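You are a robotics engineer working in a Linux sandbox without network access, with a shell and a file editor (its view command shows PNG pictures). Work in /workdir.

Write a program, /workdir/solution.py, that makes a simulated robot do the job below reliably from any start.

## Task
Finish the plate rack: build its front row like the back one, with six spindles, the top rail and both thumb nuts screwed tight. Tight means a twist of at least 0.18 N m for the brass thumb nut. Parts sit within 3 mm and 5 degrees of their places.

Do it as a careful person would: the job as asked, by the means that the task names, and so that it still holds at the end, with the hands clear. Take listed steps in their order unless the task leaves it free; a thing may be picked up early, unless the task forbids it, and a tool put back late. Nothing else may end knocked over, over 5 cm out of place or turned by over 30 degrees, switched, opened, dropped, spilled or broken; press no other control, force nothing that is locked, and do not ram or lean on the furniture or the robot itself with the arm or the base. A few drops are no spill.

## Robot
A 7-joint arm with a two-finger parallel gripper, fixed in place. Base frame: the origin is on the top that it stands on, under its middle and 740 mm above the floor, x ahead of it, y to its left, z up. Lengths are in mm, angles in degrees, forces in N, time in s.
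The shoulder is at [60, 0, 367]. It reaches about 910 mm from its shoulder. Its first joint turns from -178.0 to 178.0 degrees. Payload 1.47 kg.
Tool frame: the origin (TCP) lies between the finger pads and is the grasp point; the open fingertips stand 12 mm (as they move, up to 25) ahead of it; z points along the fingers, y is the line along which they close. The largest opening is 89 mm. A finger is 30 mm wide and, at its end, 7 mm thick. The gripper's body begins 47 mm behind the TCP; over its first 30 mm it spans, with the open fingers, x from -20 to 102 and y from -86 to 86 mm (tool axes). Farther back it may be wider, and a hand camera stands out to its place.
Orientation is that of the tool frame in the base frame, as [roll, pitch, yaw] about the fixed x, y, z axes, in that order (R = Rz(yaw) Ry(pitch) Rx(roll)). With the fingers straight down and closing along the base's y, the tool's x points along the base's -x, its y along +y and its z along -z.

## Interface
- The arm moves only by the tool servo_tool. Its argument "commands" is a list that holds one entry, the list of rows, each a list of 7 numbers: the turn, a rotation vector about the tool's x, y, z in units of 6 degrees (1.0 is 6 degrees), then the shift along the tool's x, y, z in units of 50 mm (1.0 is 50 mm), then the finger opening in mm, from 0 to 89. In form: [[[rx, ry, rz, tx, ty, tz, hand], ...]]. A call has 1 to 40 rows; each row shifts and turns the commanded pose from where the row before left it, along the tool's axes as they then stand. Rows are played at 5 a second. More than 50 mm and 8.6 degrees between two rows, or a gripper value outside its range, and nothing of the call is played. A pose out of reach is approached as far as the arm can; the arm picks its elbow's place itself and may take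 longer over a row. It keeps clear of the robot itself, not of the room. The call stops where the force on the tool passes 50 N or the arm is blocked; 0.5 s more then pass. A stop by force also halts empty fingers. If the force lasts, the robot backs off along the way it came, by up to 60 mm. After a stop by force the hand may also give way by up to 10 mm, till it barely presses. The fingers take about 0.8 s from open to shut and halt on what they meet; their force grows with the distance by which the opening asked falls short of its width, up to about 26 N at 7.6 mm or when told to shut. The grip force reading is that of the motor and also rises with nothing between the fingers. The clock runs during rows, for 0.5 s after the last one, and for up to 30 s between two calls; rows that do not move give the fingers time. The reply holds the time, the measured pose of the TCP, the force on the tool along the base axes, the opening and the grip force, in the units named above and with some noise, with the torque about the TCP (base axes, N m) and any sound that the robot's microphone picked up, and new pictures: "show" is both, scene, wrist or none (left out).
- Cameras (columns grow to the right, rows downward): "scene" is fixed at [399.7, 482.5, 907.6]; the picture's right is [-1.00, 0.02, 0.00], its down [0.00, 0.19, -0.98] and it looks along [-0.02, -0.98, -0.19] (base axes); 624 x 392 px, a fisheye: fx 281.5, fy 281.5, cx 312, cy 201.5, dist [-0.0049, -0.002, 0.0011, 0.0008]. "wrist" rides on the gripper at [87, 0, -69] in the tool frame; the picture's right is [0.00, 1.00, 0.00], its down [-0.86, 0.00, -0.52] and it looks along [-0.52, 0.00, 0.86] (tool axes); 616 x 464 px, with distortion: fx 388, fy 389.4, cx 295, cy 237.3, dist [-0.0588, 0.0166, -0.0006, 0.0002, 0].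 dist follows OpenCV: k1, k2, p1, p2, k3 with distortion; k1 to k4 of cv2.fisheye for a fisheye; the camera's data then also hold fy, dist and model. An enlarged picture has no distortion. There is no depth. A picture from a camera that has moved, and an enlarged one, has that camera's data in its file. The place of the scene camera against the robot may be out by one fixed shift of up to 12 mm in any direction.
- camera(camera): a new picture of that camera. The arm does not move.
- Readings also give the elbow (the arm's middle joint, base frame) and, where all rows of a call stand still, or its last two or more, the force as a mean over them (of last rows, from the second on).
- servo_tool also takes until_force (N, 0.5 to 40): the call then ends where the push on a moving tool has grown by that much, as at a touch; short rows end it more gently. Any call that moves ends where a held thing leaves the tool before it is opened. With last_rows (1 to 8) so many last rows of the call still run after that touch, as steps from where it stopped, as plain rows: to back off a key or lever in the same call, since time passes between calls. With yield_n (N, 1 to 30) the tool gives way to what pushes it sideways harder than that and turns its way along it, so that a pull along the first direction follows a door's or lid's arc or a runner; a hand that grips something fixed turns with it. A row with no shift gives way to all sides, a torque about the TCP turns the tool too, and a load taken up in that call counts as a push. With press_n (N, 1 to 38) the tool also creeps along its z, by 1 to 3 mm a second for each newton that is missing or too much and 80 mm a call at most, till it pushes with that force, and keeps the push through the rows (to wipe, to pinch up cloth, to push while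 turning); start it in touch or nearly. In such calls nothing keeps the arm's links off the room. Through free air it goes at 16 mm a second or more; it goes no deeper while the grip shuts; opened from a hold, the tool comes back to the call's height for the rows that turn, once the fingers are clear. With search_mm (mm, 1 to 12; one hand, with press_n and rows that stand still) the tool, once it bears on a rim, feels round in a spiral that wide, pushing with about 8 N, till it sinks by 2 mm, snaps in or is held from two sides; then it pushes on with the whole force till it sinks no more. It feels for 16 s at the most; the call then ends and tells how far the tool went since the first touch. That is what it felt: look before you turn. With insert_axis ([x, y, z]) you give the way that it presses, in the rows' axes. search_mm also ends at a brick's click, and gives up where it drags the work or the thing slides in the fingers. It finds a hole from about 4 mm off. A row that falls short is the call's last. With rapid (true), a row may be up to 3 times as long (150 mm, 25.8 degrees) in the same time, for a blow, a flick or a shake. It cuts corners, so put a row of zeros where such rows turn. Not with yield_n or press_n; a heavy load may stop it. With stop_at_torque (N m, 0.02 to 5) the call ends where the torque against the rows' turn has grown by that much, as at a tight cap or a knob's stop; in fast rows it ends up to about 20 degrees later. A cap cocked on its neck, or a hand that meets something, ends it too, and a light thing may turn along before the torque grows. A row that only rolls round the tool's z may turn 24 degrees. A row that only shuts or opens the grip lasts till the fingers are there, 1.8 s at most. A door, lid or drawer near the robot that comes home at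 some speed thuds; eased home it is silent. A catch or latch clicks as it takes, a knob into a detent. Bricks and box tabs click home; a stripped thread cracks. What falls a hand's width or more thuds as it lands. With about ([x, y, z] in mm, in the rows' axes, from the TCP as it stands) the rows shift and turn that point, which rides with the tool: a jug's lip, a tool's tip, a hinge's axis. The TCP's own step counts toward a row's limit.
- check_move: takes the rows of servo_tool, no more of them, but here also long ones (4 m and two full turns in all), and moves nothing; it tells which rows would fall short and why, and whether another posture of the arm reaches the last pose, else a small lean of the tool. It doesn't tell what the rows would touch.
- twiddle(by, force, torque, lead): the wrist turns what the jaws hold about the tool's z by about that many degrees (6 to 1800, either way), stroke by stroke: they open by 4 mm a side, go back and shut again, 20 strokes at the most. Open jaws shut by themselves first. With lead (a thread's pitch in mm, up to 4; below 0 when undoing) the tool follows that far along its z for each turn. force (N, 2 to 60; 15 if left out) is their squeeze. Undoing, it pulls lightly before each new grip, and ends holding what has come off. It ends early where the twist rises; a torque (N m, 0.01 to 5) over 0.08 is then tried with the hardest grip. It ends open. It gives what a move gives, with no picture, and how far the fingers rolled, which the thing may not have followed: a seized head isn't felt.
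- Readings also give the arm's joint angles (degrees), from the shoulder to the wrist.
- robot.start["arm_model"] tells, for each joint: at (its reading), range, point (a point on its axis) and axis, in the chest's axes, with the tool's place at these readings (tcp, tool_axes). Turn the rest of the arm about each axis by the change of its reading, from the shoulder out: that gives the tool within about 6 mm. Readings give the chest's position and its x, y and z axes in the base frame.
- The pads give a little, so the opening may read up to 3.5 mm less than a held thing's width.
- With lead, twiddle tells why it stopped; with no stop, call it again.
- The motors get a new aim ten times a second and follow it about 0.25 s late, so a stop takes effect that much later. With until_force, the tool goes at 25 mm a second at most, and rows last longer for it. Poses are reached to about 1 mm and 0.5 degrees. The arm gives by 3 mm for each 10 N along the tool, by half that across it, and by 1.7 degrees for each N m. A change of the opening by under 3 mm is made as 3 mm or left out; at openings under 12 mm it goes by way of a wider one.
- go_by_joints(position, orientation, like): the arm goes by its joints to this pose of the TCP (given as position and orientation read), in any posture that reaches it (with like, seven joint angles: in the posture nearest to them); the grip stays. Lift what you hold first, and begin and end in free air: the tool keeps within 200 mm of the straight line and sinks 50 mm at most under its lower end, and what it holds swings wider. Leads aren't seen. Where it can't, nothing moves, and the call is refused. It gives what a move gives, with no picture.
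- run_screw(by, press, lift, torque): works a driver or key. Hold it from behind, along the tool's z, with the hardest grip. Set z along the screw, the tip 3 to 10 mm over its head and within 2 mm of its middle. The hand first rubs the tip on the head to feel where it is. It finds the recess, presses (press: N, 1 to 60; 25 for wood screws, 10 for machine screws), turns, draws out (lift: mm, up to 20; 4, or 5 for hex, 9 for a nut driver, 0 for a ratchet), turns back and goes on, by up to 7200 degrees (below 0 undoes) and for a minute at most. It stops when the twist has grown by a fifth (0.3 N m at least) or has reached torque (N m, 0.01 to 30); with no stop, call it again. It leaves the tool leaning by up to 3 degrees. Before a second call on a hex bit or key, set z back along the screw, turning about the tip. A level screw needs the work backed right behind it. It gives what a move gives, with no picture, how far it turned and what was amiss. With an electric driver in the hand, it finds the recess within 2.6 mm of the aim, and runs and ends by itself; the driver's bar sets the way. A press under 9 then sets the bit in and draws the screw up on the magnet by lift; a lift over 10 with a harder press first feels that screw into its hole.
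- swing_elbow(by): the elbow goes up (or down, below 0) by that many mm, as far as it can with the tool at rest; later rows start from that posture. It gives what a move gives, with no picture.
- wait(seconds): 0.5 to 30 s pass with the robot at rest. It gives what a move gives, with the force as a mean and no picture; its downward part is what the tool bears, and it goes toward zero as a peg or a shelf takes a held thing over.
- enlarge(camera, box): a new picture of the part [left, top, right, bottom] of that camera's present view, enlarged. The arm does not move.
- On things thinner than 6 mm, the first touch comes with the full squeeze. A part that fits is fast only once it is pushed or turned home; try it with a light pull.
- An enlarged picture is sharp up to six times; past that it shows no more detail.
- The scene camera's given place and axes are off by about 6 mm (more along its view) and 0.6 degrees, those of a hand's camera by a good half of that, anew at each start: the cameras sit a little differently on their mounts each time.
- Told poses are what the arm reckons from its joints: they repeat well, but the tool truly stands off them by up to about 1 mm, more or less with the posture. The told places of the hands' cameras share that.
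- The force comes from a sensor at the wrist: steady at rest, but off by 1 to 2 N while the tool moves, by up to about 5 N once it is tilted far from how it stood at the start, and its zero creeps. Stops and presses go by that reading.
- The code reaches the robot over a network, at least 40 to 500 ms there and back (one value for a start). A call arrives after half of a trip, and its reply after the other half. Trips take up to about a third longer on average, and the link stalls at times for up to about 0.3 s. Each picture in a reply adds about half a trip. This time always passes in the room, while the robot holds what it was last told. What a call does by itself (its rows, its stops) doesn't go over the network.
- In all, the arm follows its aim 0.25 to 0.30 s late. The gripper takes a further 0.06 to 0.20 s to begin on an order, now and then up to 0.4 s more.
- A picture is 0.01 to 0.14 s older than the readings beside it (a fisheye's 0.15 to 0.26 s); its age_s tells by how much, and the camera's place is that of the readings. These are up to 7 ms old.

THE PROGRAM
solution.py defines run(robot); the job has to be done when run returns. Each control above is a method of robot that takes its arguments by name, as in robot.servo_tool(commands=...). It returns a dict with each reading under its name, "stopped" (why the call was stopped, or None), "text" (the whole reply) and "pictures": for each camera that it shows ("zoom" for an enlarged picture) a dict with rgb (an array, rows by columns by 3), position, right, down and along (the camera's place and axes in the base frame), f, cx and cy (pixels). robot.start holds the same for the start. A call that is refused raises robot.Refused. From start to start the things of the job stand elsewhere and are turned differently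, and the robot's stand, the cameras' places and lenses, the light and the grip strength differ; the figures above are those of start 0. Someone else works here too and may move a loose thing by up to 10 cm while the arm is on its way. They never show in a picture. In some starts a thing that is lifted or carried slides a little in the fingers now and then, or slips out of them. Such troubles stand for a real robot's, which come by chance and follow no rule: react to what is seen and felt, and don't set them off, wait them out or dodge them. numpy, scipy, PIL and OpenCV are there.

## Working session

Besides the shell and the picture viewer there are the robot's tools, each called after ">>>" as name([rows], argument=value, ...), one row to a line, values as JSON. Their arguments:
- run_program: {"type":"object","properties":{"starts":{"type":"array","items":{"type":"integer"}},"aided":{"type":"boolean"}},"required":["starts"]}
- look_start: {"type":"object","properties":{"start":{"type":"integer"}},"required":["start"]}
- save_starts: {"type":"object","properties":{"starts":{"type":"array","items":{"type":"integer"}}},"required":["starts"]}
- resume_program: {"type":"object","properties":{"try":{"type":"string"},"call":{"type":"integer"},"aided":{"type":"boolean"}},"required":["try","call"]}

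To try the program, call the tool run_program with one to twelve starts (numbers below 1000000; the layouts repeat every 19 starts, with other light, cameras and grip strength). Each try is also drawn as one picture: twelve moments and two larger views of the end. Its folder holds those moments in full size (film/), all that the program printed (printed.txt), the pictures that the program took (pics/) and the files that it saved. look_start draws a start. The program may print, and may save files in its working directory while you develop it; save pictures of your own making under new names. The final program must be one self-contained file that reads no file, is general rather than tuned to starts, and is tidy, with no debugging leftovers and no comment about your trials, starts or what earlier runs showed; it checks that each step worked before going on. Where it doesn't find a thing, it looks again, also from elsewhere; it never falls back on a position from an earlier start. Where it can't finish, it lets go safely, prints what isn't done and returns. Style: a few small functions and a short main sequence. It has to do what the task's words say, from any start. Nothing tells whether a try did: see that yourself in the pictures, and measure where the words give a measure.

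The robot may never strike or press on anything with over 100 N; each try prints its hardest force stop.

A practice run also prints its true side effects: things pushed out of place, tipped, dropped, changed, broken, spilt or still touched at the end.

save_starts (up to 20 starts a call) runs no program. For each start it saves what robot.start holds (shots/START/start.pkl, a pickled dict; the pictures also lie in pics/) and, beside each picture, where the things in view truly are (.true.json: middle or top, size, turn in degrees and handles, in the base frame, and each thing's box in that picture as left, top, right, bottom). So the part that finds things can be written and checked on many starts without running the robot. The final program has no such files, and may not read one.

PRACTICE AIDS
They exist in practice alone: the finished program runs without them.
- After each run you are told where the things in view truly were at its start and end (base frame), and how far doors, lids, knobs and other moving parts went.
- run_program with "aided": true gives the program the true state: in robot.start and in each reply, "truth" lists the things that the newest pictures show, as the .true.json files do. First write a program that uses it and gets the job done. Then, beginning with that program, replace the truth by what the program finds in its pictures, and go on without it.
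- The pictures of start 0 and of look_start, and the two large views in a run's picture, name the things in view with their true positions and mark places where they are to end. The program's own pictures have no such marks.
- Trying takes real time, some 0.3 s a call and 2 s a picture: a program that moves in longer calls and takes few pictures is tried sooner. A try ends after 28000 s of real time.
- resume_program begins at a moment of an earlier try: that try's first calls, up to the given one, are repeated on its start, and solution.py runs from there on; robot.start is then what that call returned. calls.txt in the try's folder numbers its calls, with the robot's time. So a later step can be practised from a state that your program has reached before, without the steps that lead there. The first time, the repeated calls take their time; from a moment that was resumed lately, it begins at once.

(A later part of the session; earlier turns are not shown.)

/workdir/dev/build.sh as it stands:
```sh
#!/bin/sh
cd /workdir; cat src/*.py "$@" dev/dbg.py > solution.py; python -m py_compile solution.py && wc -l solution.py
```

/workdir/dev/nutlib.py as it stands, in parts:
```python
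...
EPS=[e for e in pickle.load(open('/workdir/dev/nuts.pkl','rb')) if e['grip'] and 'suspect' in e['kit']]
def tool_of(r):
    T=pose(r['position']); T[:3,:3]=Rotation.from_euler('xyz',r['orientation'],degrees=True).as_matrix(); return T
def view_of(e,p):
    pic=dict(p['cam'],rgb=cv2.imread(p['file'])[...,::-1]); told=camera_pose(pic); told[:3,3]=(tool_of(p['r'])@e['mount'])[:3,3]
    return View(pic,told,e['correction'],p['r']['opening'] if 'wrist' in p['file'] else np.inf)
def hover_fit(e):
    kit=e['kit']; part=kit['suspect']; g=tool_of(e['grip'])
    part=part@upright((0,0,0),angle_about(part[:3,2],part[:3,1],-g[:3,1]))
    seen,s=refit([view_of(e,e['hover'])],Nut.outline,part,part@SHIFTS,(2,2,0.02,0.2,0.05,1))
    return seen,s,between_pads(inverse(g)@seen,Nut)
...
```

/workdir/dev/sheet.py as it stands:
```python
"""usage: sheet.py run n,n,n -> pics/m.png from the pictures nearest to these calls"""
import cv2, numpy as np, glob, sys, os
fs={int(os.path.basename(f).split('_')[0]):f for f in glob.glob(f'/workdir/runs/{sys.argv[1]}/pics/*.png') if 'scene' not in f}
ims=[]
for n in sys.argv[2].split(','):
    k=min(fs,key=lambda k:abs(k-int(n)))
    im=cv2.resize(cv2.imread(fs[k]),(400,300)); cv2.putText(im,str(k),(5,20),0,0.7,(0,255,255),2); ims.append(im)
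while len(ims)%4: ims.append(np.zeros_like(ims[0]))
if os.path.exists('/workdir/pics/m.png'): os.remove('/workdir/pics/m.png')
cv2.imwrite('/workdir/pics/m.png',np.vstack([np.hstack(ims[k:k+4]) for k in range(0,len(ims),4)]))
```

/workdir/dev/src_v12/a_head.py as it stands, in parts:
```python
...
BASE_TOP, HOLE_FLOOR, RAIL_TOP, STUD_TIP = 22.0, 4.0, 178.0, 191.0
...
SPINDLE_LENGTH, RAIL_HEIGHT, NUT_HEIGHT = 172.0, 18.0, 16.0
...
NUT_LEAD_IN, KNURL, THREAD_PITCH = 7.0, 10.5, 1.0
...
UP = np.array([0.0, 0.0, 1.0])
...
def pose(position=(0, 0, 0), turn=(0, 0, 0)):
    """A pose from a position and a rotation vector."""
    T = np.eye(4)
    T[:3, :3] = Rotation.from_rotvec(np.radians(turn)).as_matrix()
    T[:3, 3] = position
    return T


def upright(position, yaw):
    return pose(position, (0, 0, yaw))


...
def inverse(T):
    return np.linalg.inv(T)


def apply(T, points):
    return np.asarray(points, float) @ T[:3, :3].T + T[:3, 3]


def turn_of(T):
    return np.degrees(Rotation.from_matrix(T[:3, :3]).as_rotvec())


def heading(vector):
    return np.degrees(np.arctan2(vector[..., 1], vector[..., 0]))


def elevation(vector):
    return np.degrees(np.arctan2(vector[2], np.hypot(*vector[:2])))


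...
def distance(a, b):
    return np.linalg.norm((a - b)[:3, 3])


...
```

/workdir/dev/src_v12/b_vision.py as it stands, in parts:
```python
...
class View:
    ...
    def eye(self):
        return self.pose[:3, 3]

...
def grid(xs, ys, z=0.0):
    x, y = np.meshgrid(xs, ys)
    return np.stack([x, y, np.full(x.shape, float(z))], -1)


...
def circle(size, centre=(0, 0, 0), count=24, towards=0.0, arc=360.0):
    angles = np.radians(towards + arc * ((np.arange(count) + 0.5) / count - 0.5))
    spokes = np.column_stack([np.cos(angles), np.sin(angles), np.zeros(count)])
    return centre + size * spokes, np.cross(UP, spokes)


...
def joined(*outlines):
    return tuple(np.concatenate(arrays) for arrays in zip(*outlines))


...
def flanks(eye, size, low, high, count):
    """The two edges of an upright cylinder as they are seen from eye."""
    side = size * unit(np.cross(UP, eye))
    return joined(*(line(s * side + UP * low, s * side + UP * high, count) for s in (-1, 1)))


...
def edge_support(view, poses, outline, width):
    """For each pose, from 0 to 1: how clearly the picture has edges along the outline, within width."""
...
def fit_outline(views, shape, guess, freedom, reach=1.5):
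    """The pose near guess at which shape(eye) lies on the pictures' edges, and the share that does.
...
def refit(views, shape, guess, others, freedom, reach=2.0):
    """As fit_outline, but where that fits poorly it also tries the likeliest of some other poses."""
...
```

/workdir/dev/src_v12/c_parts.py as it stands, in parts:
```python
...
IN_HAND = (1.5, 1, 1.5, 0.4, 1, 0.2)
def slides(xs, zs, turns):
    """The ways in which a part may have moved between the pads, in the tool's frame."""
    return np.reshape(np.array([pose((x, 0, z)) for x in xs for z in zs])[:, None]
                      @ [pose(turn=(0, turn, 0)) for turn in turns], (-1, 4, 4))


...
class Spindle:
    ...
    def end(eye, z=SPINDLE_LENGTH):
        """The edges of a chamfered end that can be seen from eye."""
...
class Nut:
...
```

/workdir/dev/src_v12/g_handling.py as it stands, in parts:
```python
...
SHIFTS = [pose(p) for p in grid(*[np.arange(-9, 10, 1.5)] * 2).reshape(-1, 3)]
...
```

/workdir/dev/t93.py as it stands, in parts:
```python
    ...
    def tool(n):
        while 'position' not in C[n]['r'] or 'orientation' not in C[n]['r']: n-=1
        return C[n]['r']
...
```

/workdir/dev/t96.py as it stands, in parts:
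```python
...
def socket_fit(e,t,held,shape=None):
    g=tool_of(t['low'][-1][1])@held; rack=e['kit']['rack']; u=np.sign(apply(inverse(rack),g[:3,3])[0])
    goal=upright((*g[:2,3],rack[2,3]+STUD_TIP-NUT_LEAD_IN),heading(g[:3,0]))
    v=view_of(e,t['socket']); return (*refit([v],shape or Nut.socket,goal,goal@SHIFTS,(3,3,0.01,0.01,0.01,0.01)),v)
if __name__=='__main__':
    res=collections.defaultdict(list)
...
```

View /workdir/pics/m.png

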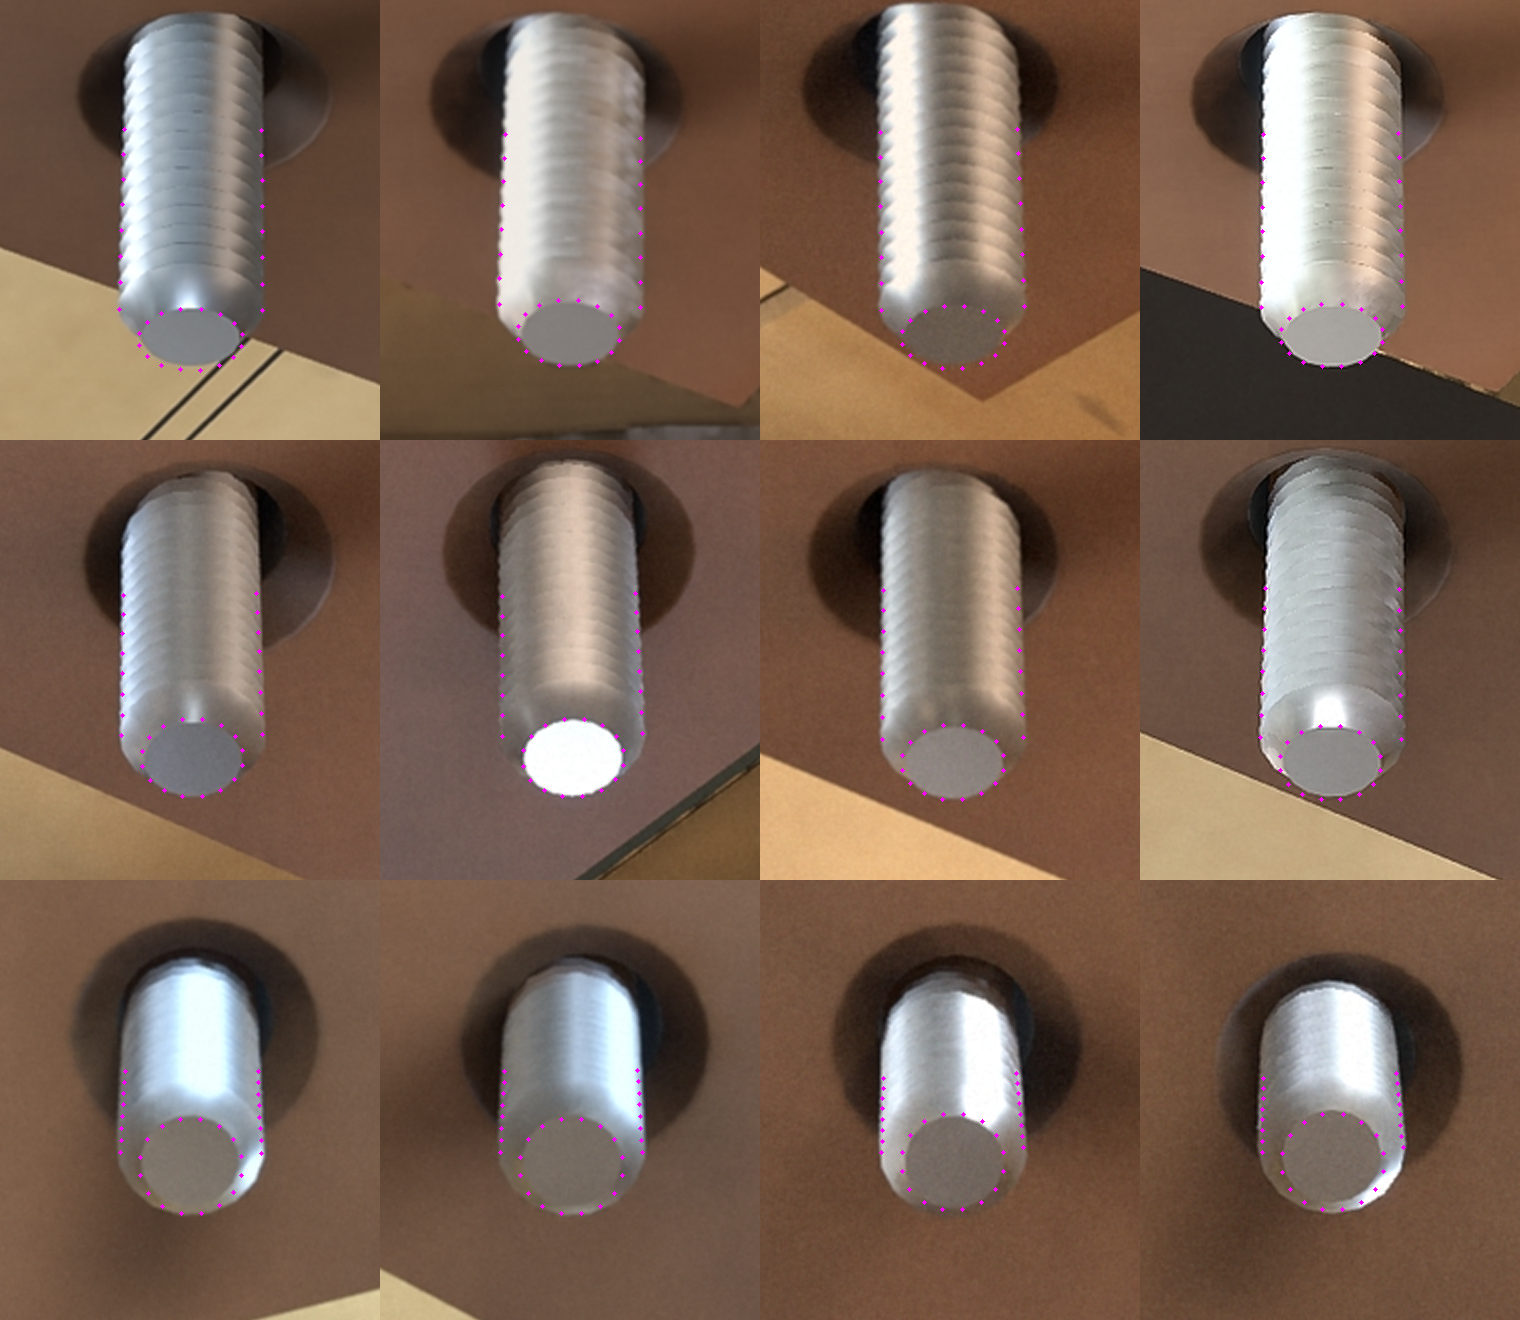

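```bash
cd /workdir/dev && cat > t98.py <<'EOF'
from t96 import *
Nut.outline=staticmethod(new)
def sock2(eye): return joined(circle(2.0, UP * NUT_LEAD_IN, 16), flanks(eye, 2.9, -4, NUT_LEAD_IN - 1.5, 8))
res=collections.defaultdict(list)
for e in EPS:
    if e['run']<'045' or len(e['tries'])>4: continue
    t=e['tries'][-1]
    if 'socket' not in t or not t['low'] or abs(t['low'][-1][0])>1: continue
    seen,s,held=hover_fit(e); p=t['held']; v=view_of(e,p); tool=tool_of(p['r']); g=tool@held
    stud,ss,_=socket_fit(e,t,held,sock2); end=tool_of(t['low'][-1][1]); out=[(inverse(stud)@end@held)[0,3],(inverse(stud)@end@held)[2,3]]
    for fx,fz in ((1.5,0.03),(0.5,0.15),(0.5,0.3),(0.5,0.5),(1.5,0.3),(1.5,1),(0.3,0.5)):
        T,sh=fit_outline([v],new,g,(fx,1,fz,0.4,1,0.2)); out+=[(inverse(stud)@end@inverse(tool)@T)[0,3]]
        if fz==0.03: d0=distance(T,g); sh0=sh
    if d0>2.8 or sh0<0.6: continue
    res[e['lean']].append(out)
    if e['lean']==-24: print(e['run'],[[s for s,_ in t['low']] for t in e['tries']],np.array(out),round(ss,2))
for l in sorted(res):
    R=np.array(res[l]); print(l,len(R),'mean',R.mean(0),'sd',R.std(0),'mad',np.median(abs(R),0)*1.48)
EOF
OMP_NUM_THREADS=1 python t98.py
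```

```text
045_start140 [[-0.1]] [ 1.45 -0.1   0.94  1.14  1.24  1.29  0.9   0.84  1.38] 0.9
045_start141 [[5.5], [5.5], [6.8], [-0.1]] [ 0.32 -0.06 -0.61 -0.19  0.03  0.15 -0.38 -0.07  0.24] 0.88
045_start142 [[4.7, -0.4]] [ 0.2  -0.39 -0.67 -0.23  0.02  0.14 -0.29  0.25  0.17] 0.84
045_start143 [[-0.3]] [ 0.53 -0.3   0.23  0.38  0.45  0.49  0.32  0.43  0.51] 0.75
045_start146 [[0.2]] [ 0.15  0.19  1.7   0.9   0.48  0.25  0.99 -0.02  0.2 ] 0.8
045_start147 [[-0.2]] [ 0.17 -0.15 -0.35 -0.08  0.04  0.09 -0.24 -0.05  0.14] 0.9
045_start149 [[-0.0]] [ 0.38 -0.03  0.31  0.33  0.33  0.34  0.26  0.19  0.36] 0.93
045_start150 [[5.3, -0.3]] [-0.31 -0.35 -0.36 -0.33 -0.31 -0.3  -0.31 -0.24 -0.31] 0.76
046_start147 [[-0.2]] [ 1.55 -0.15 -0.14  0.72  1.12  1.3   0.37  0.88  1.45] 0.91
046_start151 [[5.9], [-0.1]] [ 1.16 -0.05  0.38  0.77  0.96  1.04  0.61  0.85  1.11] 0.86
046_start154 [[5.3, -0.1]] [ 0.38 -0.13 -0.04  0.15  0.24  0.29  0.    0.06  0.34] 0.76
046_start155 [[5.5], [-0.1]] [ 0.81 -0.1   0.06  0.43  0.61  0.7   0.3   0.58  0.76] 0.87
046_start158 [[0.1]] [0.97 0.15 1.47 1.18 1.   0.91 1.05 0.39 0.95] 0.88
046_start159 [[5.1, -0.1]] [ 0.36 -0.07  0.25  0.29  0.3   0.3   0.18  0.03  0.34] 0.91
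053_start173 [[5.6], [5.5], [6.8], [-0.2]] [ 1.22 -0.14  0.06  0.66  0.92  1.05  0.42  0.81  1.14] 0.82
053_start174 [[5.8], [4.8, -0.0]] [ 1.14  0.02 -0.15  0.43  0.74  0.91  0.08  0.43  1.04] 0.85
053_start176 [[-1.0]] [-1.52 -0.98 -0.76 -1.22 -1.43 -1.53 -1.26 -1.87 -1.52] 0.81
053_start178 [[0.0]] [ 0.53  0.05  0.23  0.34  0.37  0.39  0.1  -0.1   0.48] 0.9
053_start180 [[-0.0]] [-0.31 -0.02  0.35  0.03 -0.14 -0.23  0.13 -0.14 -0.27] 0.79
053_start181 [[6.3], [5.6], [7.0], [-0.1]] [ 0.42 -0.09  0.58  0.48  0.43  0.4   0.44  0.17  0.42] 0.82
053_start182 [[0.1]] [ 0.2   0.14  1.04  0.58  0.33  0.22  0.61 -0.05  0.21] 0.91
054_start177 [[0.0]] [ 0.07  0.05 -0.39 -0.15 -0.02  0.04 -0.18  0.12  0.06] 0.87
054_start184 [[5.3, -0.0]] [ 0.33 -0.03  0.56  0.45  0.37  0.34  0.44  0.27  0.33] 0.88
054_start185 [[5.7], [-0.2]] [ 0.83 -0.17  0.29  0.53  0.68  0.76  0.47  0.72  0.8 ] 0.84
054_start187 [[-0.3]] [ 0.62 -0.29  0.2   0.39  0.49  0.53  0.28  0.38  0.58] 0.86
054_start189 [[0.1]] [0.46 0.08 0.56 0.49 0.45 0.43 0.42 0.26 0.45] 0.79
054_start192 [[5.4], [-0.1]] [ 0.41 -0.14  0.57  0.49  0.44  0.41  0.48  0.34  0.41] 0.83
054_start193 [[5.5], [-0.0]] [0.97 0.02 0.86 0.86 0.83 0.81 0.56 0.15 0.91] 0.86
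070_start239 [[-0.2]] [-2.3  -0.24 -3.66 -3.   -2.65 -2.46 -3.26 -2.59 -2.37] 0.68
-24.0 29 mean [ 0.39 -0.11  0.12  0.23  0.29  0.31  0.12  0.1   0.36] sd [0.78 0.22 0.92 0.78 0.75 0.75 0.79 0.71 0.77] mad [0.68 0.2  0.57 0.66 0.66 0.61 0.56 0.38 0.66]
-12.0 19 mean [ 0.11 -0.02  0.05  0.06  0.05  0.05  0.01 -0.1   0.09] sd [0.42 0.18 0.39 0.36 0.36 0.38 0.36 0.4  0.4 ] mad [0.32 0.21 0.42 0.33 0.28 0.29 0.34 0.54 0.29]
-0.0 6 mean [ 0.49 -0.2   0.15  0.22  0.27  0.33  0.17  0.24  0.4 ] sd [0.52 0.12 0.44 0.43 0.44 0.45 0.43 0.45 0.48] mad [0.55 0.29 0.42 0.44 0.53 0.49 0.4  0.66 0.5 ]
12.0 22 mean [ 0.32 -0.06  0.09  0.13  0.16  0.2   0.11  0.2   0.25] sd [0.32 0.23 0.33 0.31 0.31 0.3  0.32 0.31 0.3 ] mad [0.46 0.17 0.43 0.46 0.43 0.38 0.45 0.31 0.42]
24.0 6 mean [0.03 0.11 0.07 0.06 0.07 0.1  0.09 0.22 0.07] sd [0.34 0.26 0.08 0.1  0.1  0.12 0.08 0.1  0.18] mad [0.28 0.03 0.14 0.13 0.13 0.11 0.15 0.32 0.13]
```

```bash
cd /workdir/dev && cat > t99.py <<'EOF'
from t96 import *
Nut.outline=staticmethod(new)
def sock2(eye): return joined(circle(2.0, UP * NUT_LEAD_IN, 16), flanks(eye, 2.9, -4, NUT_LEAD_IN - 1.5, 8))
def sock3(eye): return joined(circle(2.0, UP * NUT_LEAD_IN, 24), flanks(eye, 2.9, -4, NUT_LEAD_IN - 1.5, 6))
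FINE=[pose(p) for p in grid(*[np.arange(-6, 6.1, 0.3)] * 2).reshape(-1, 3)]
FR=(3,3,0.01,0.01,0.01,0.01)
def m_old(v,g): return refit([v],Nut.socket,g,g@SHIFTS,FR)
def m_fine(shape,width,reach):
    def m(v,g):
        o=g@FINE; s=edge_support(v,o,shape(apply(inverse(g),v.eye)),width)
        return fit_outline([v],shape,o[np.argmax(s)],FR,reach)
    return m
M=dict(old=m_old,f2=m_fine(sock2,0.3,1.0),f3=m_fine(sock3,0.3,1.0),f3w=m_fine(sock3,0.5,1.0),f3n=m_fine(sock3,0.3,0.6))
res=collections.defaultdict(list)
for e in EPS:
    if e['run']<'045' or len(e['tries'])>4: continue
    t=e['tries'][-1]
    if 'socket' not in t or not t['low'] or abs(t['low'][-1][0])>1: continue
    seen,s,held=hover_fit(e); p=t['held']; v=view_of(e,p); tool=tool_of(p['r']); g=tool@held
    T,sh=fit_outline([v],new,g,IN_HAND)
    if distance(T,g)>2.8 or sh<0.6: continue
    nut=tool_of(t['low'][-1][1])@inverse(tool)@T; rack=e['kit']['rack']
    goal=upright((*nut[:2,3],rack[2,3]+STUD_TIP-NUT_LEAD_IN),heading(nut[:3,0])); v=view_of(e,t['socket'])
    for name,m in M.items():
        r=[(inverse(goal)@F)[0,3] for dx in (-3,-2,-1,0,1,2,3) for F,s in [m(v,goal@pose((dx+.13,0.4,0)))]]
        res[name].append(r)
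        if max(np.abs(r))>1.2: print(name,e['run'],e['lean'],np.array(r),round(m(v,goal)[1],2))
for n,R in res.items(): R=np.array(R); print(n,'rms',np.sqrt((R**2).mean(0)),'bad',(abs(R)>1.2).mean(0))
EOF
OMP_NUM_THREADS=1 python t99.py
```

```text
old 045_start140 -12.0 [-0.03 -0.02 -0.02 -0.01 -0.   -0.01  3.55] 0.89
old 045_start141 -12.0 [4.3  0.3  0.3  0.3  0.31 0.32 4.3 ] 0.88
old 045_start142 -12.0 [4.51 0.44 4.51 0.44 0.45 0.45 4.51] 0.9
old 045_start142 -24.0 [-0.37 -0.36 -0.35 -0.35  2.82  3.23  3.14] 0.84
old 045_start143 -24.0 [-0.47 -0.48 -0.46 -0.46 -0.45 -0.44  3.15] 0.75
old 045_start145 12.0 [5.82 0.21 0.21 0.22 0.22 0.22 4.48] 0.87
old 045_start145 24.0 [-0.49 -0.49 -0.51 -0.5   2.77 -0.39  2.88] 0.67
old 045_start147 -24.0 [0.1  0.1  0.1  0.11 0.12 3.52 3.96] 0.9
old 045_start148 12.0 [ 5.02 -0.05 -0.04 -0.04 -0.03 -0.02  5.02] 0.89
old 045_start149 -0.0 [4.51 0.46 0.46 0.47 0.48 0.47 4.51] 0.9
old 045_start149 -24.0 [-0.2  -0.19 -0.18 -0.17  3.44 -0.21  3.61] 0.71
old 046_start147 -24.0 [-0.96 -0.95 -0.94 -0.94  2.43  2.5   2.66] 0.9
old 046_start153 12.0 [6.18 0.23 0.23 0.23 0.24 0.25 6.11] 0.93
old 046_start159 -24.0 [-0.02 -0.02 -0.01 -0.    0.    0.01  3.83] 0.91
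old 046_start160 -12.0 [4.44 0.54 0.54 0.54 0.55 0.55 4.44] 0.86
old 053_start171 12.0 [-0.54 -0.53 -0.53 -0.52 -0.52  3.82  4.26] 0.86
old 053_start173 -12.0 [-0.31 -0.29 -0.29 -0.28 -0.28  3.73 -0.31] 0.81
old 053_start174 12.0 [-3.85  0.12  0.13  0.13  0.13  4.14  4.14] 0.86
old 053_start176 -24.0 [-3.7  -2.44 -2.12  1.88  1.92  1.91  2.36] 0.76
f2 053_start176 -24.0 [1.99 1.99 1.99 1.99 1.99 1.99 1.99] 0.78
f3 053_start176 -24.0 [1.99 1.99 1.99 1.99 1.99 1.99 1.99] 0.81
f3w 053_start176 -24.0 [1.99 1.99 1.99 1.99 1.99 1.99 1.99] 0.81
f3n 053_start176 -24.0 [2. 2. 2. 2. 2. 2. 2.] 0.76
old 053_start178 -12.0 [0.97 4.27 0.99 0.97 0.98 0.98 0.97] 0.9
old 053_start179 -12.0 [-2.99  0.47  0.48  0.48  0.49  0.49  2.49] 0.85
old 053_start180 -12.0 [ 0.06  0.05 -1.24  0.05  0.06  0.06  0.07] 0.89
old 053_start180 -24.0 [0.81 0.25 0.13 0.14 0.25 0.98 2.3 ] 0.82
old 053_start181 12.0 [-0.46 -0.45 -0.45 -0.44 -0.44  3.55 -0.44] 0.87
old 053_start182 -24.0 [0.08 0.07 0.12 0.09 0.12 3.57 3.42] 0.91
old 054_start184 -12.0 [-1.56 -0.72 -0.71 -0.71 -1.34  3.35 -0.7 ] 0.86
old 054_start187 0.0 [-0.92 -0.91 -0.91 -0.9  -0.9   3.11 -0.9 ] 0.86
old 054_start189 -12.0 [-0.69 -0.71 -0.7  -0.69  3.35  3.4  -0.69] 0.88
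f3w 054_start189 -12.0 [-0.64  3.31  3.34 -0.64  3.31  3.34 -0.64] 0.78
old 054_start192 -12.0 [-0.74 -0.71 -0.16  0.5   0.51  0.49  4.5 ] 0.83
old 054_start193 12.0 [4.11 0.06 0.06 0.07 0.07 0.08 4.11] 0.87
old 070_start239 -24.0 [-1.19 -1.19 -1.18 -1.2  -1.18  2.65  2.81] 0.77
old rms [1.75 0.71 0.73 0.5  0.89 1.38 2.14] bad [0.15 0.02 0.04 0.01 0.09 0.16 0.29]
f2 rms [0.49 0.49 0.49 0.49 0.49 0.49 0.49] bad [0.01 0.01 0.01 0.01 0.01 0.01 0.01]
f3 rms [0.5 0.5 0.5 0.5 0.5 0.5 0.5] bad [0.01 0.01 0.01 0.01 0.01 0.01 0.01]
f3w rms [0.5  0.62 0.62 0.5  0.62 0.62 0.5 ] bad [0.01 0.02 0.02 0.01 0.02 0.02 0.01]
f3n rms [0.49 0.5  0.5  0.49 0.5  0.5  0.49] bad [0.01 0.01 0.01 0.01 0.01 0.01 0.01]
```

```bash
cd /workdir && cat > solution.py <<'EOF'
import cv2
def run(robot):
    s = robot.start
    print({k: s.get(k) for k in ('position', 'orientation', 'ft_force', 'stopped', 'opening')})
    r = robot.enlarge(camera='wrist', box=[170, 230, 420, 420])
    print([(t['centre'], t['tilt']) for t in r.get('truth', []) if 'nut' in t['name'] or t['name'] == 'plate rack'])
EOF
```

```text
(no output)
```

>>> resume_program(try="069_start239", call=500, aided=true)

```text
start 239: the program ran to its end; ended at 792 s after 1 calls; force stops 0; side effects: plate nut2 is still touched; picture: runs/071_start239/film.png
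truly, at the start (base frame, mm): plate rack middle [427.0, -369.0, 111.0], turned 178.0 degrees; maple spindle middle [664.0, -275.0, 100.0], turned -178.0 degrees; maple spindle middle [667.0, -345.0, 100.0], turned -178.0 degrees; maple spindle middle [669.0, -415.0, 100.0], turned -178.0 degrees; maple spindle middle [184.0, -291.0, 100.0], turned -178.0 degrees; maple spindle middle [187.0, -361.0, 100.0], turned -178.0 degrees; maple spindle middle [189.0, -431.0, 100.0], turned -178.0 degrees; walnut top rail middle [422.0, -203.0, 33.0], turned -178.0 degrees; brass thumb nut middle [662.0, -200.0, 22.0], turned -178.0 degrees; brass thumb nut middle [182.0, -216.0, 22.0], turned -178.0 degrees; plate rack kit board middle [426.0, -323.0, 19.0], turned -178.0 degrees
truly, at the end (base frame, mm): plate rack middle [427.0, -369.0, 111.0], turned 178.0 degrees; maple spindle middle [534.0, -312.0, 104.0], turned 164.0 degrees; maple spindle middle [492.0, -311.0, 104.0], turned 164.0 degrees; maple spindle middle [450.0, -309.0, 104.0], turned 148.0 degrees; maple spindle middle [366.0, -307.0, 104.0], turned -167.0 degrees; maple spindle middle [408.0, -308.0, 104.0], turned -152.0 degrees; maple spindle middle [324.0, -305.0, 104.0], turned -152.0 degrees; walnut top rail middle [430.0, -308.0, 183.0], turned 178.0 degrees; brass thumb nut middle [289.0, -312.0, 209.0], turned -137.0 degrees; plate rack kit board middle [426.0, -323.0, 19.0], turned -178.0 degrees
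{'position': [293.3, -316.4, 233.2], 'orientation': [-179.6, 19.1, -46.9], 'ft_force': [-0.5, -0.8, 1.1], 'stopped': "stopped in row 11: the force on the tool changed by as much as was asked; the commanded pose now lies on the row's line, as far along as the tool got", 'opening': 25.3}
[([427.0, -369.0, 111.0], 0), ([430.0, -308.0, 183.0], 0), ([576.0, -314.0, 200.0], 0), ([289.0, -312.0, 209.0], 3)]
```

```bash
cd /workdir && cp dev/final_v12.py solution.py; ls -d runs/07*; ls runs/071*/pics
```

```text
runs/070_start239
runs/071_start239
549_zoom.json
549_zoom.png
```

```bash
cd /workdir && sh dev/build.sh && cd dev && cat > t100.py <<'EOF'
from t96 import *
def sock3(eye): return joined(circle(2.0, UP * NUT_LEAD_IN, 24), flanks(eye, 2.9, -4, NUT_LEAD_IN - 1.5, 6))
FINE=[pose(p) for p in grid(*[np.arange(-6, 6.1, 0.3)] * 2).reshape(-1, 3)]
FR=(3,3,0.01,0.01,0.01,0.01)
def fine(v,g):
    o=g@FINE; s=edge_support(v,o,sock3(apply(inverse(g),v.eye)),0.3)
    return fit_outline([v],sock3,o[np.argmax(s)],FR,1.0)
Nut.outline=staticmethod(new)
res=collections.defaultdict(list)
for e in EPS:
    if e['run']<'045': continue
    t=e['tries'][-1]
    if 'socket' not in t or not t['low']: continue
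    seen,s,held0=hover_fit(e); p=t['held']; v=view_of(e,p); tool=tool_of(p['r']); end=tool_of(t['low'][-1][1]); rack=e['kit']['rack']
    held=held0; out=[]
    for k in range(6):
        g=tool@held; T,sh=refit([v],new,g,tool@Nut.slides@held,IN_HAND); held=inverse(tool)@T; nut=end@held
        if k==0: goal=upright((*nut[:2,3],rack[2,3]+STUD_TIP-NUT_LEAD_IN),heading(nut[:3,0])); stud,ss=fine(view_of(e,t['socket']),goal)
        E=inverse(stud)@nut; out.append([E[0,3],E[2,3],turn_of(E)[1],sh])
    slid=distance(held,held0)>2.5; out=np.array(out)
    if slid or abs(t['low'][-1][0])>1: print(e['run'],e['lean'],[[s for s,_ in t['low']] for t in e['tries']][-2:],'slid',(inverse(held0)@held)[:3,3],'|',out[0],out[1],out[5],round(ss,2))
    else: res[e['lean']].append(out)
for l in sorted(res):
    R=np.array(res[l]); print(l,len(R))
    for k in (0,1,5): print('   ',k,'mean x z tilt share',R[:,k].mean(0),'sd',R[:,k].std(0),'max',abs(R[:,k]).max(0))
EOF
OMP_NUM_THREADS=1 python t100.py
```

```text
1816 solution.py
045_start143 -24.0 [[8.1], [1.3]] slid [-1.35 -0.05 -0.94] | [ 1.31  0.61 -1.6   0.93] [ 0.98  0.48 -1.61  0.93] [ 0.66  0.37 -1.47  0.93] 0.85
045_start144 -24.0 [[-0.1]] slid [ 0.39 -0.16 -3.47] | [-0.23 -0.36 -1.33  0.88] [ 0.29 -0.17 -1.6   0.88] [ 1.27  0.18 -2.16  0.87] 0.85
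045_start151 -12.0 [[9.7], [2.9]] slid [-2.19  0.15 -2.47] | [ 0.85  1.06 -0.6   0.95] [ 0.11  0.63 -1.14  0.93] [-0.14  0.48 -1.35  0.93] 0.65
046_start155 12.0 [[4.8, -2.0]] slid [ 0.17 -0.25  0.72] | [ 1.75 -1.63 -0.74  0.87] [ 1.81 -1.53 -0.78  0.87] [ 1.97 -1.31 -0.88  0.87] 0.85
054_start186 24.0 [[4.9, -1.6]] slid [ 0.62 -0.28  2.4 ] | [ 1.95 -0.23 -0.23  0.74] [ 2.12  0.38 -0.01  0.78] [2.14 0.8  0.57 0.78] 0.85
054_start188 -24.0 [[1.2]] slid [-0.68 -0.37 -1.03] | [-0.34  0.22 -0.96  0.97] [-0.51  0.14 -1.11  0.97] [-0.54  0.12 -1.16  0.97] 0.78
054_start191 12.0 [[2.4]] slid [-0.15 -0.44 -1.62] | [ 0.09  1.19 -0.12  0.96] [-0.07  0.93 -0.13  0.96] [-0.15  0.79 -0.12  0.96] 0.65
070_start239 -0.0 [[4.9, 3.8], [3.9, -1.1]] slid [-0.28  0.03  1.34] | [1.72 0.25 0.02 0.92] [1.79 0.51 0.85 0.92] [1.14 0.24 2.69 0.92] 0.76
-24.0 30
    0 mean x z tilt share [ 0.24 -0.1  -1.03  0.95] sd [0.56 0.35 0.78 0.03] max [2.01 1.4  3.45 0.98]
    1 mean x z tilt share [ 0.14 -0.13 -1.02  0.95] sd [0.61 0.38 0.77 0.03] max [2.23 1.48 3.42 0.98]
    5 mean x z tilt share [ 0.03 -0.17 -0.96  0.95] sd [0.71 0.42 0.78 0.03] max [2.58 1.59 3.51 0.98]
-12.0 19
    0 mean x z tilt share [-0.1  -0.1  -0.73  0.9 ] sd [0.43 0.16 0.24 0.03] max [0.99 0.39 1.26 0.97]
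    1 mean x z tilt share [-0.16 -0.13 -0.74  0.9 ] sd [0.46 0.17 0.26 0.03] max [1.07 0.44 1.21 0.97]
    5 mean x z tilt share [-0.21 -0.16 -0.72  0.9 ] sd [0.5  0.17 0.3  0.03] max [1.11 0.48 1.16 0.97]
-0.0 6
    0 mean x z tilt share [ 0.24 -0.11 -0.59  0.95] sd [0.48 0.27 0.16 0.01] max [0.88 0.47 0.77 0.97]
    1 mean x z tilt share [ 0.24 -0.11 -0.62  0.95] sd [0.51 0.31 0.16 0.01] max [0.84 0.56 0.77 0.97]
    5 mean x z tilt share [ 0.26 -0.1  -0.67  0.95] sd [0.53 0.34 0.19 0.01] max [0.93 0.63 0.84 0.97]
12.0 22
    0 mean x z tilt share [ 0.22  0.22 -0.3   0.92] sd [0.36 0.41 0.19 0.03] max [0.85 1.05 0.64 0.98]
    1 mean x z tilt share [ 0.26  0.27 -0.33  0.92] sd [0.41 0.53 0.23 0.03] max [0.95 1.6  0.73 0.98]
    5 mean x z tilt share [ 0.31  0.32 -0.41  0.92] sd [0.44 0.58 0.33 0.03] max [0.99 1.75 1.   0.97]
24.0 6
    0 mean x z tilt share [0.24 0.96 0.02 0.82] sd [0.23 0.26 0.09 0.06] max [0.57 1.3  0.18 0.88]
    1 mean x z tilt share [0.36 1.36 0.15 0.82] sd [0.23 0.28 0.14 0.06] max [0.67 1.7  0.35 0.88]
    5 mean x z tilt share [0.42 1.75 0.51 0.82] sd [0.23 0.3  0.26 0.05] max [0.7  2.12 0.8  0.88]
```

```bash
cd /workdir && python dev/sheet.py 069_start239 69,75,92,94,95,96,104,115,120,124,129,141; cat runs/069_start237/printed.txt; ls runs/069_start237/pics | grep png | tr '\n' ' ' | cut -c1-2500
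```

```text
Trouble: the spindle does not sit in its place.
Trouble: a spindle leaned in its hole.
The front row is built and both thumb nuts are tight.
000_scene.png 000_wrist.png 005_wrist.png 009_wrist.png 013_wrist.png 016_wrist.png 020_wrist.png 024_wrist.png 027_wrist.png 032_wrist.png 035_wrist.png 039_wrist.png 043_wrist.png 046_wrist.png 050_wrist.png 054_wrist.png 057_wrist.png 061_wrist.png 065_wrist.png 068_wrist.png 072_wrist.png 086_wrist.png 094_zoom.png 096_zoom.png 098_zoom.png 101_zoom.png 103_zoom.png 105_zoom.png 108_zoom.png 110_zoom.png 112_zoom.png 113_zoom.png 114_zoom.png 125_zoom.png 138_wrist.png 148_zoom.png 150_zoom.png 152_zoom.png 154_zoom.png 157_zoom.png 159_zoom.png 161_zoom.png 163_zoom.png 165_zoom.png 166_zoom.png 168_zoom.png 176_zoom.png 189_wrist.png 198_zoom.png 200_zoom.png 202_zoom.png 204_zoom.png 206_zoom.png 209_zoom.png 211_zoom.png 212_zoom.png 213_zoom.png 223_zoom.png 236_wrist.png 244_zoom.png 247_zoom.png 249_zoom.png 251_zoom.png 253_zoom.png 255_zoom.png 257_zoom.png 259_zoom.png 260_zoom.png 262_zoom.png 271_zoom.png 284_wrist.png 290_zoom.png 292_zoom.png 294_zoom.png 296_zoom.png 298_zoom.png 300_zoom.png 302_zoom.png 305_zoom.png 306_zoom.png 307_zoom.png 315_zoom.png 328_wrist.png 332_zoom.png 334_zoom.png 336_zoom.png 338_zoom.png 341_zoom.png 343_zoom.png 345_zoom.png 346_zoom.png 347_zoom.png 354_zoom.png 363_wrist.png 367_zoom.png 371_zoom.png 376_zoom.png 380_zoom.png 388_wrist.png 392_wrist.png 397_wrist.png 401_wrist.png 405_wrist.png 429_wrist.png 432_wrist.png 437_wrist.png 441_wrist.png 445_wrist.png 449_wrist.png 458_wrist.png 465_wrist.png 476_wrist.png 485_wrist.png 493_wrist.png 501_wrist.png 511_zoom.png 512_zoom.png 521_zoom.png 554_wrist.png 561_wrist.png 571_zoom.png 572_zoom.png 582_zoom.png 611_wrist.png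 
```

View /workdir/pics/m.png

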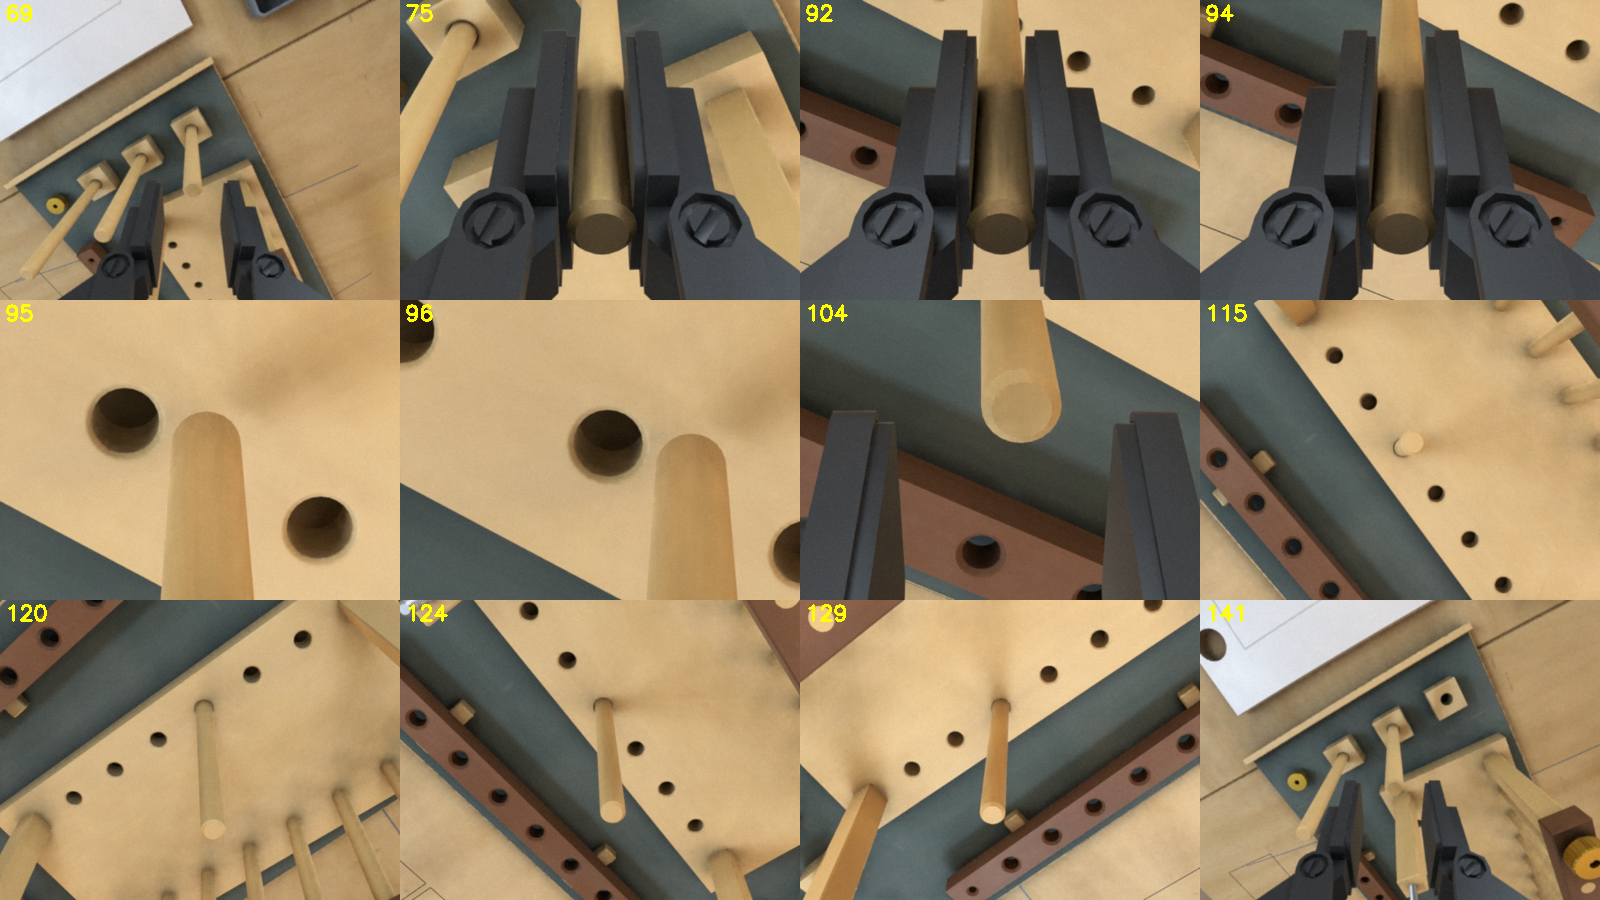

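```bash
cd /workdir && sed -n '/^def middle_of/,$p' src/c_parts.py | head -150; grep -h "fallen thumb\|fallen.*nut" runs/061*/log.txt | head -8 | cut -c1-200
```

```text
def middle_of(kind, part):
    return part @ pose(UP * kind.size[2] / 2)


def fit_fallen(views, kind, middle, boxes):
    """The pose in which a part fits the views best near a guess at its middle, and how well it does."""
    def settle(middle, turns):
        part, freedom = middle @ pose(-UP * kind.size[2] / 2), (4, 4, 4, turns, turns, 3 * (kind is Rail) + 0.01)
        for reach in (4.0, 1.5):
            part, share = fit_outline(views, kind.outline, part, freedom, reach)
        shown = np.mean([view.contains(view.project(apply(part, kind.outline(UP * 400)[0]))) for view in views])
        return part, share * shown ** 0.3

    for view in views:
        view.cover(boxes, middle[2, 3] + 15)
    for _ in range(2):
        part, score = max((settle(middle @ T, 12 if kind is Nut else 3) for T in kind.tumbles), key=lambda fit: fit[1])
        middle = middle_of(kind, part)
    flat = upright(middle[:3, 3], heading(middle[:3, 0])) @ pose(turn=(180 * (middle[2, 2] < 0), 0, 0))
    level = settle(flat, 0.01)
    log('fallen', kind.name, round(score, 2), round(level[1], 2), 'tilt', round(90 - elevation(part[:3, 2]), 1), truth_off(kind, part))
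    return level if level[1] > score - 0.05 and abs(part[2, 2]) > 0.98 else (part, score)
[468 747s] fallen thumb nut 0.69 0.73 tilt 179.5 true-seen [ 0.1 -1.1 -0.9] tilt 180
[514 845s] fallen thumb nut 0.56 0.35 tilt 102.8 true-seen [-1.2 -0.2 -0.9] tilt 109
[566 957s] fallen thumb nut 0.78 0.79 tilt 0.6 true-seen [-0.7 -0.3 -0.9] tilt 0
[623 1038s] fallen thumb nut 0.25 0.17 tilt 73.3 true-seen [ 212.6 -447.7  146.3] tilt 0
[639 1064s] fallen thumb nut 0.3 0.16 tilt 85.4 true-seen [ 223.4 -455.5  190.6] tilt 0
[671 1114s] fallen thumb nut 0.71 0.47 tilt 147.0 true-seen [ 0.  -0.4 -1.1] tilt 147
[722 1218s] fallen thumb nut 0.62 0.35 tilt 88.0 true-seen [ 0.2 -0.5 -0.6] tilt 91
[772 1323s] fallen thumb nut 0.85 0.82 tilt 0.7 true-seen [-0.4 -0.5 -1.4] tilt 0
```

```bash
cd /workdir/dev && cat > t101.py <<'EOF'
from t96 import *
def make(sw):
  def outline(eye):
        slope = elevation(eye - UP * KNURL)
        out = UP if slope > 0 else -UP
        face, rim = UP * NUT_HEIGHT * (slope > 0), UP * KNURL + 5 * out
        edges = [(circle(12.2, rim + 0.5 * out, 16, heading(-eye), 180), abs(slope) < sw),
                 (circle(12.65, rim, 16, heading(-eye), 180), abs(slope) >= sw),
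                 (circle(12.65, rim - 10 * out * (np.hypot(*eye[:2]) > 12), 10, heading(eye), 120), True),
                 (circle(3.3, face, 16), abs(slope) > 18),
                 (circle(7.5, UP * 0, 10, heading(eye), 150), slope < 18),
                 (flanks(eye, 12.6, 7, 14, 4), abs(slope) < 18)]
        return joined(*(edge for edge, seen in edges if seen))
  return outline
def sock3(eye): return joined(circle(2.0, UP * NUT_LEAD_IN, 24), flanks(eye, 2.9, -4, NUT_LEAD_IN - 1.5, 6))
FINE=[pose(p) for p in grid(*[np.arange(-6, 6.1, 0.3)] * 2).reshape(-1, 3)]
FR=(3,3,0.01,0.01,0.01,0.01)
def fine(v,g):
    o=g@FINE; s=edge_support(v,o,sock3(apply(inverse(g),v.eye)),0.3)
    return fit_outline([v],sock3,o[np.argmax(s)],FR,1.0)
if __name__=='__main__':
 for sw,fz in ((50,1.5),(50,0.5),(90,0.5),(90,0.25),(62,0.5)):
  shape=make(sw); Nut.outline=staticmethod(shape); res=collections.defaultdict(list); SS=[]
  for e in EPS:
    if e['run']<'045': continue
    t=e['tries'][-1]
    if 'socket' not in t or not t['low'] or abs(t['low'][-1][0])>0.9 or len(e['tries'])>4 or e['run'] in('045_start144',): continue
    seen,s,held0=hover_fit(e); p=t['held']; v=view_of(e,p); tool=tool_of(p['r']); end=tool_of(t['low'][-1][1]); rack=e['kit']['rack']
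    held=held0; out=[]
    for k in range(6):
        g=tool@held; T,sh=refit([v],shape,g,tool@Nut.slides@held,(1.5,1,fz,0.4,1,0.2)); held=inverse(tool)@T; nut=end@held
        if k==0: goal=upright((*nut[:2,3],rack[2,3]+STUD_TIP-NUT_LEAD_IN),heading(nut[:3,0])); stud,ss=fine(view_of(e,t['socket']),goal); SS.append(ss)
        E=inverse(stud)@nut; out.append([E[0,3],E[2,3],turn_of(inverse(held0)@held)[1],sh])
    res[e['lean']].append(out)
  print('switch',sw,'fz',fz,'stud share',np.percentile(SS,[0,5,50]))
  for l in sorted(res):
    R=np.array(res[l]); print('  ',l,len(R),*[f'| {R[:,k].mean(0)} sd {R[:,k,:3].std(0)}' for k in (0,5)])
EOF
OMP_NUM_THREADS=1 python t101.py
```

```text
switch 50 fz 1.5 stud share [0.6  0.67 0.82]
   -24.0 28 | [ 0.39 -0.05 -0.06  0.95] sd [0.39 0.2  0.2 ] | [ 0.24 -0.11 -0.01  0.95] sd [0.51 0.26 0.32]
   -12.0 19 | [ 0.   -0.04 -0.06  0.9 ] sd [0.43 0.17 0.11] | [-0.04 -0.07 -0.08  0.9 ] sd [0.5  0.17 0.22]
   -0.0 6 | [ 0.36 -0.01 -0.1   0.95] sd [0.48 0.27 0.09] | [ 0.45  0.05 -0.26  0.95] sd [0.53 0.34 0.11]
   12.0 22 | [ 0.16 -0.01 -0.18  0.92] sd [0.36 0.42 0.09] | [ 0.24  0.02 -0.52  0.92] sd [0.44 0.58 0.23]
   24.0 5 | [ 0.17  0.39 -0.11  0.81] sd [0.25 0.27 0.06] | [ 0.28  0.53 -0.34  0.81] sd [0.3  0.39 0.24]
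switch 50 fz 0.5 stud share [0.64 0.67 0.82]
   -24.0 28 | [ 0.37 -0.06 -0.05  0.95] sd [0.31 0.13 0.24] | [ 0.25 -0.1  -0.01  0.95] sd [0.44 0.23 0.32]
   -12.0 19 | [ 0.02 -0.03 -0.07  0.9 ] sd [0.37 0.13 0.14] | [-0.02 -0.06 -0.1   0.9 ] sd [0.46 0.15 0.23]
   -0.0 6 | [ 0.25 -0.12 -0.07  0.95] sd [0.44 0.14 0.12] | [ 0.39  0.   -0.21  0.95] sd [0.49 0.28 0.15]
   12.0 22 | [ 0.14 -0.04 -0.17  0.92] sd [0.32 0.23 0.1 ] | [ 0.23  0.   -0.51  0.92] sd [0.39 0.48 0.24]
   24.0 5 | [ 0.08  0.1  -0.14  0.81] sd [0.21 0.09 0.07] | [ 0.24  0.38 -0.42  0.82] sd [0.28 0.28 0.26]
switch 90 fz 0.5 stud share [0.64 0.67 0.82]
   -24.0 28 | [ 0.37 -0.06 -0.05  0.95] sd [0.31 0.13 0.24] | [ 0.25 -0.1  -0.01  0.95] sd [0.44 0.23 0.32]
   -12.0 19 | [ 0.02 -0.03 -0.06  0.9 ] sd [0.37 0.13 0.14] | [-0.02 -0.06 -0.1   0.9 ] sd [0.46 0.15 0.23]
   -0.0 6 | [ 0.24 -0.12 -0.06  0.95] sd [0.44 0.14 0.12] | [ 0.39  0.   -0.2   0.95] sd [0.49 0.28 0.15]
   12.0 22 | [ 0.15  0.08 -0.05  0.92] sd [0.33 0.23 0.09] | [ 0.38  0.39 -0.23  0.92] sd [0.39 0.46 0.27]
   24.0 5 | [ 0.    0.22 -0.01  0.8 ] sd [0.23 0.1  0.09] | [0.27 0.98 0.1  0.82] sd [0.29 0.27 0.32]
switch 90 fz 0.25 stud share [0.6  0.67 0.82]
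   -24.0 28 | [ 0.33 -0.07 -0.04  0.95] sd [0.4  0.11 0.29] | [ 0.28 -0.1  -0.02  0.95] sd [0.31 0.15 0.37]
   -12.0 19 | [ 0.04 -0.02 -0.07  0.9 ] sd [0.36 0.15 0.16] | [ 0.01 -0.04 -0.11  0.9 ] sd [0.39 0.12 0.29]
   -0.0 6 | [ 0.18 -0.17 -0.05  0.95] sd [0.43 0.11 0.14] | [ 0.27 -0.1  -0.11  0.95] sd [0.44 0.16 0.26]
   12.0 22 | [ 0.09 -0.01 -0.05  0.92] sd [0.34 0.22 0.09] | [ 0.22  0.15 -0.16  0.92] sd [0.34 0.25 0.28]
   24.0 5 | [-0.05  0.05 -0.02  0.8 ] sd [0.22 0.04 0.09] | [ 0.05  0.32 -0.01  0.81] sd [0.29 0.13 0.39]
switch 62 fz 0.5 stud share [0.64 0.67 0.82]
   -24.0 28 | [ 0.37 -0.06 -0.05  0.95] sd [0.31 0.13 0.24] | [ 0.25 -0.1  -0.01  0.95] sd [0.44 0.23 0.32]
   -12.0 19 | [ 0.02 -0.03 -0.06  0.9 ] sd [0.37 0.13 0.14] | [-0.02 -0.06 -0.1   0.9 ] sd [0.46 0.15 0.23]
   -0.0 6 | [ 0.24 -0.12 -0.06  0.95] sd [0.44 0.14 0.12] | [ 0.39  0.   -0.2   0.95] sd [0.49 0.28 0.15]
   12.0 22 | [ 0.15  0.09 -0.06  0.92] sd [0.33 0.23 0.09] | [ 0.38  0.39 -0.23  0.92] sd [0.39 0.46 0.27]
   24.0 5 | [ 0.08  0.1  -0.14  0.81] sd [0.21 0.09 0.07] | [ 0.24  0.38 -0.42  0.82] sd [0.28 0.28 0.26]
```

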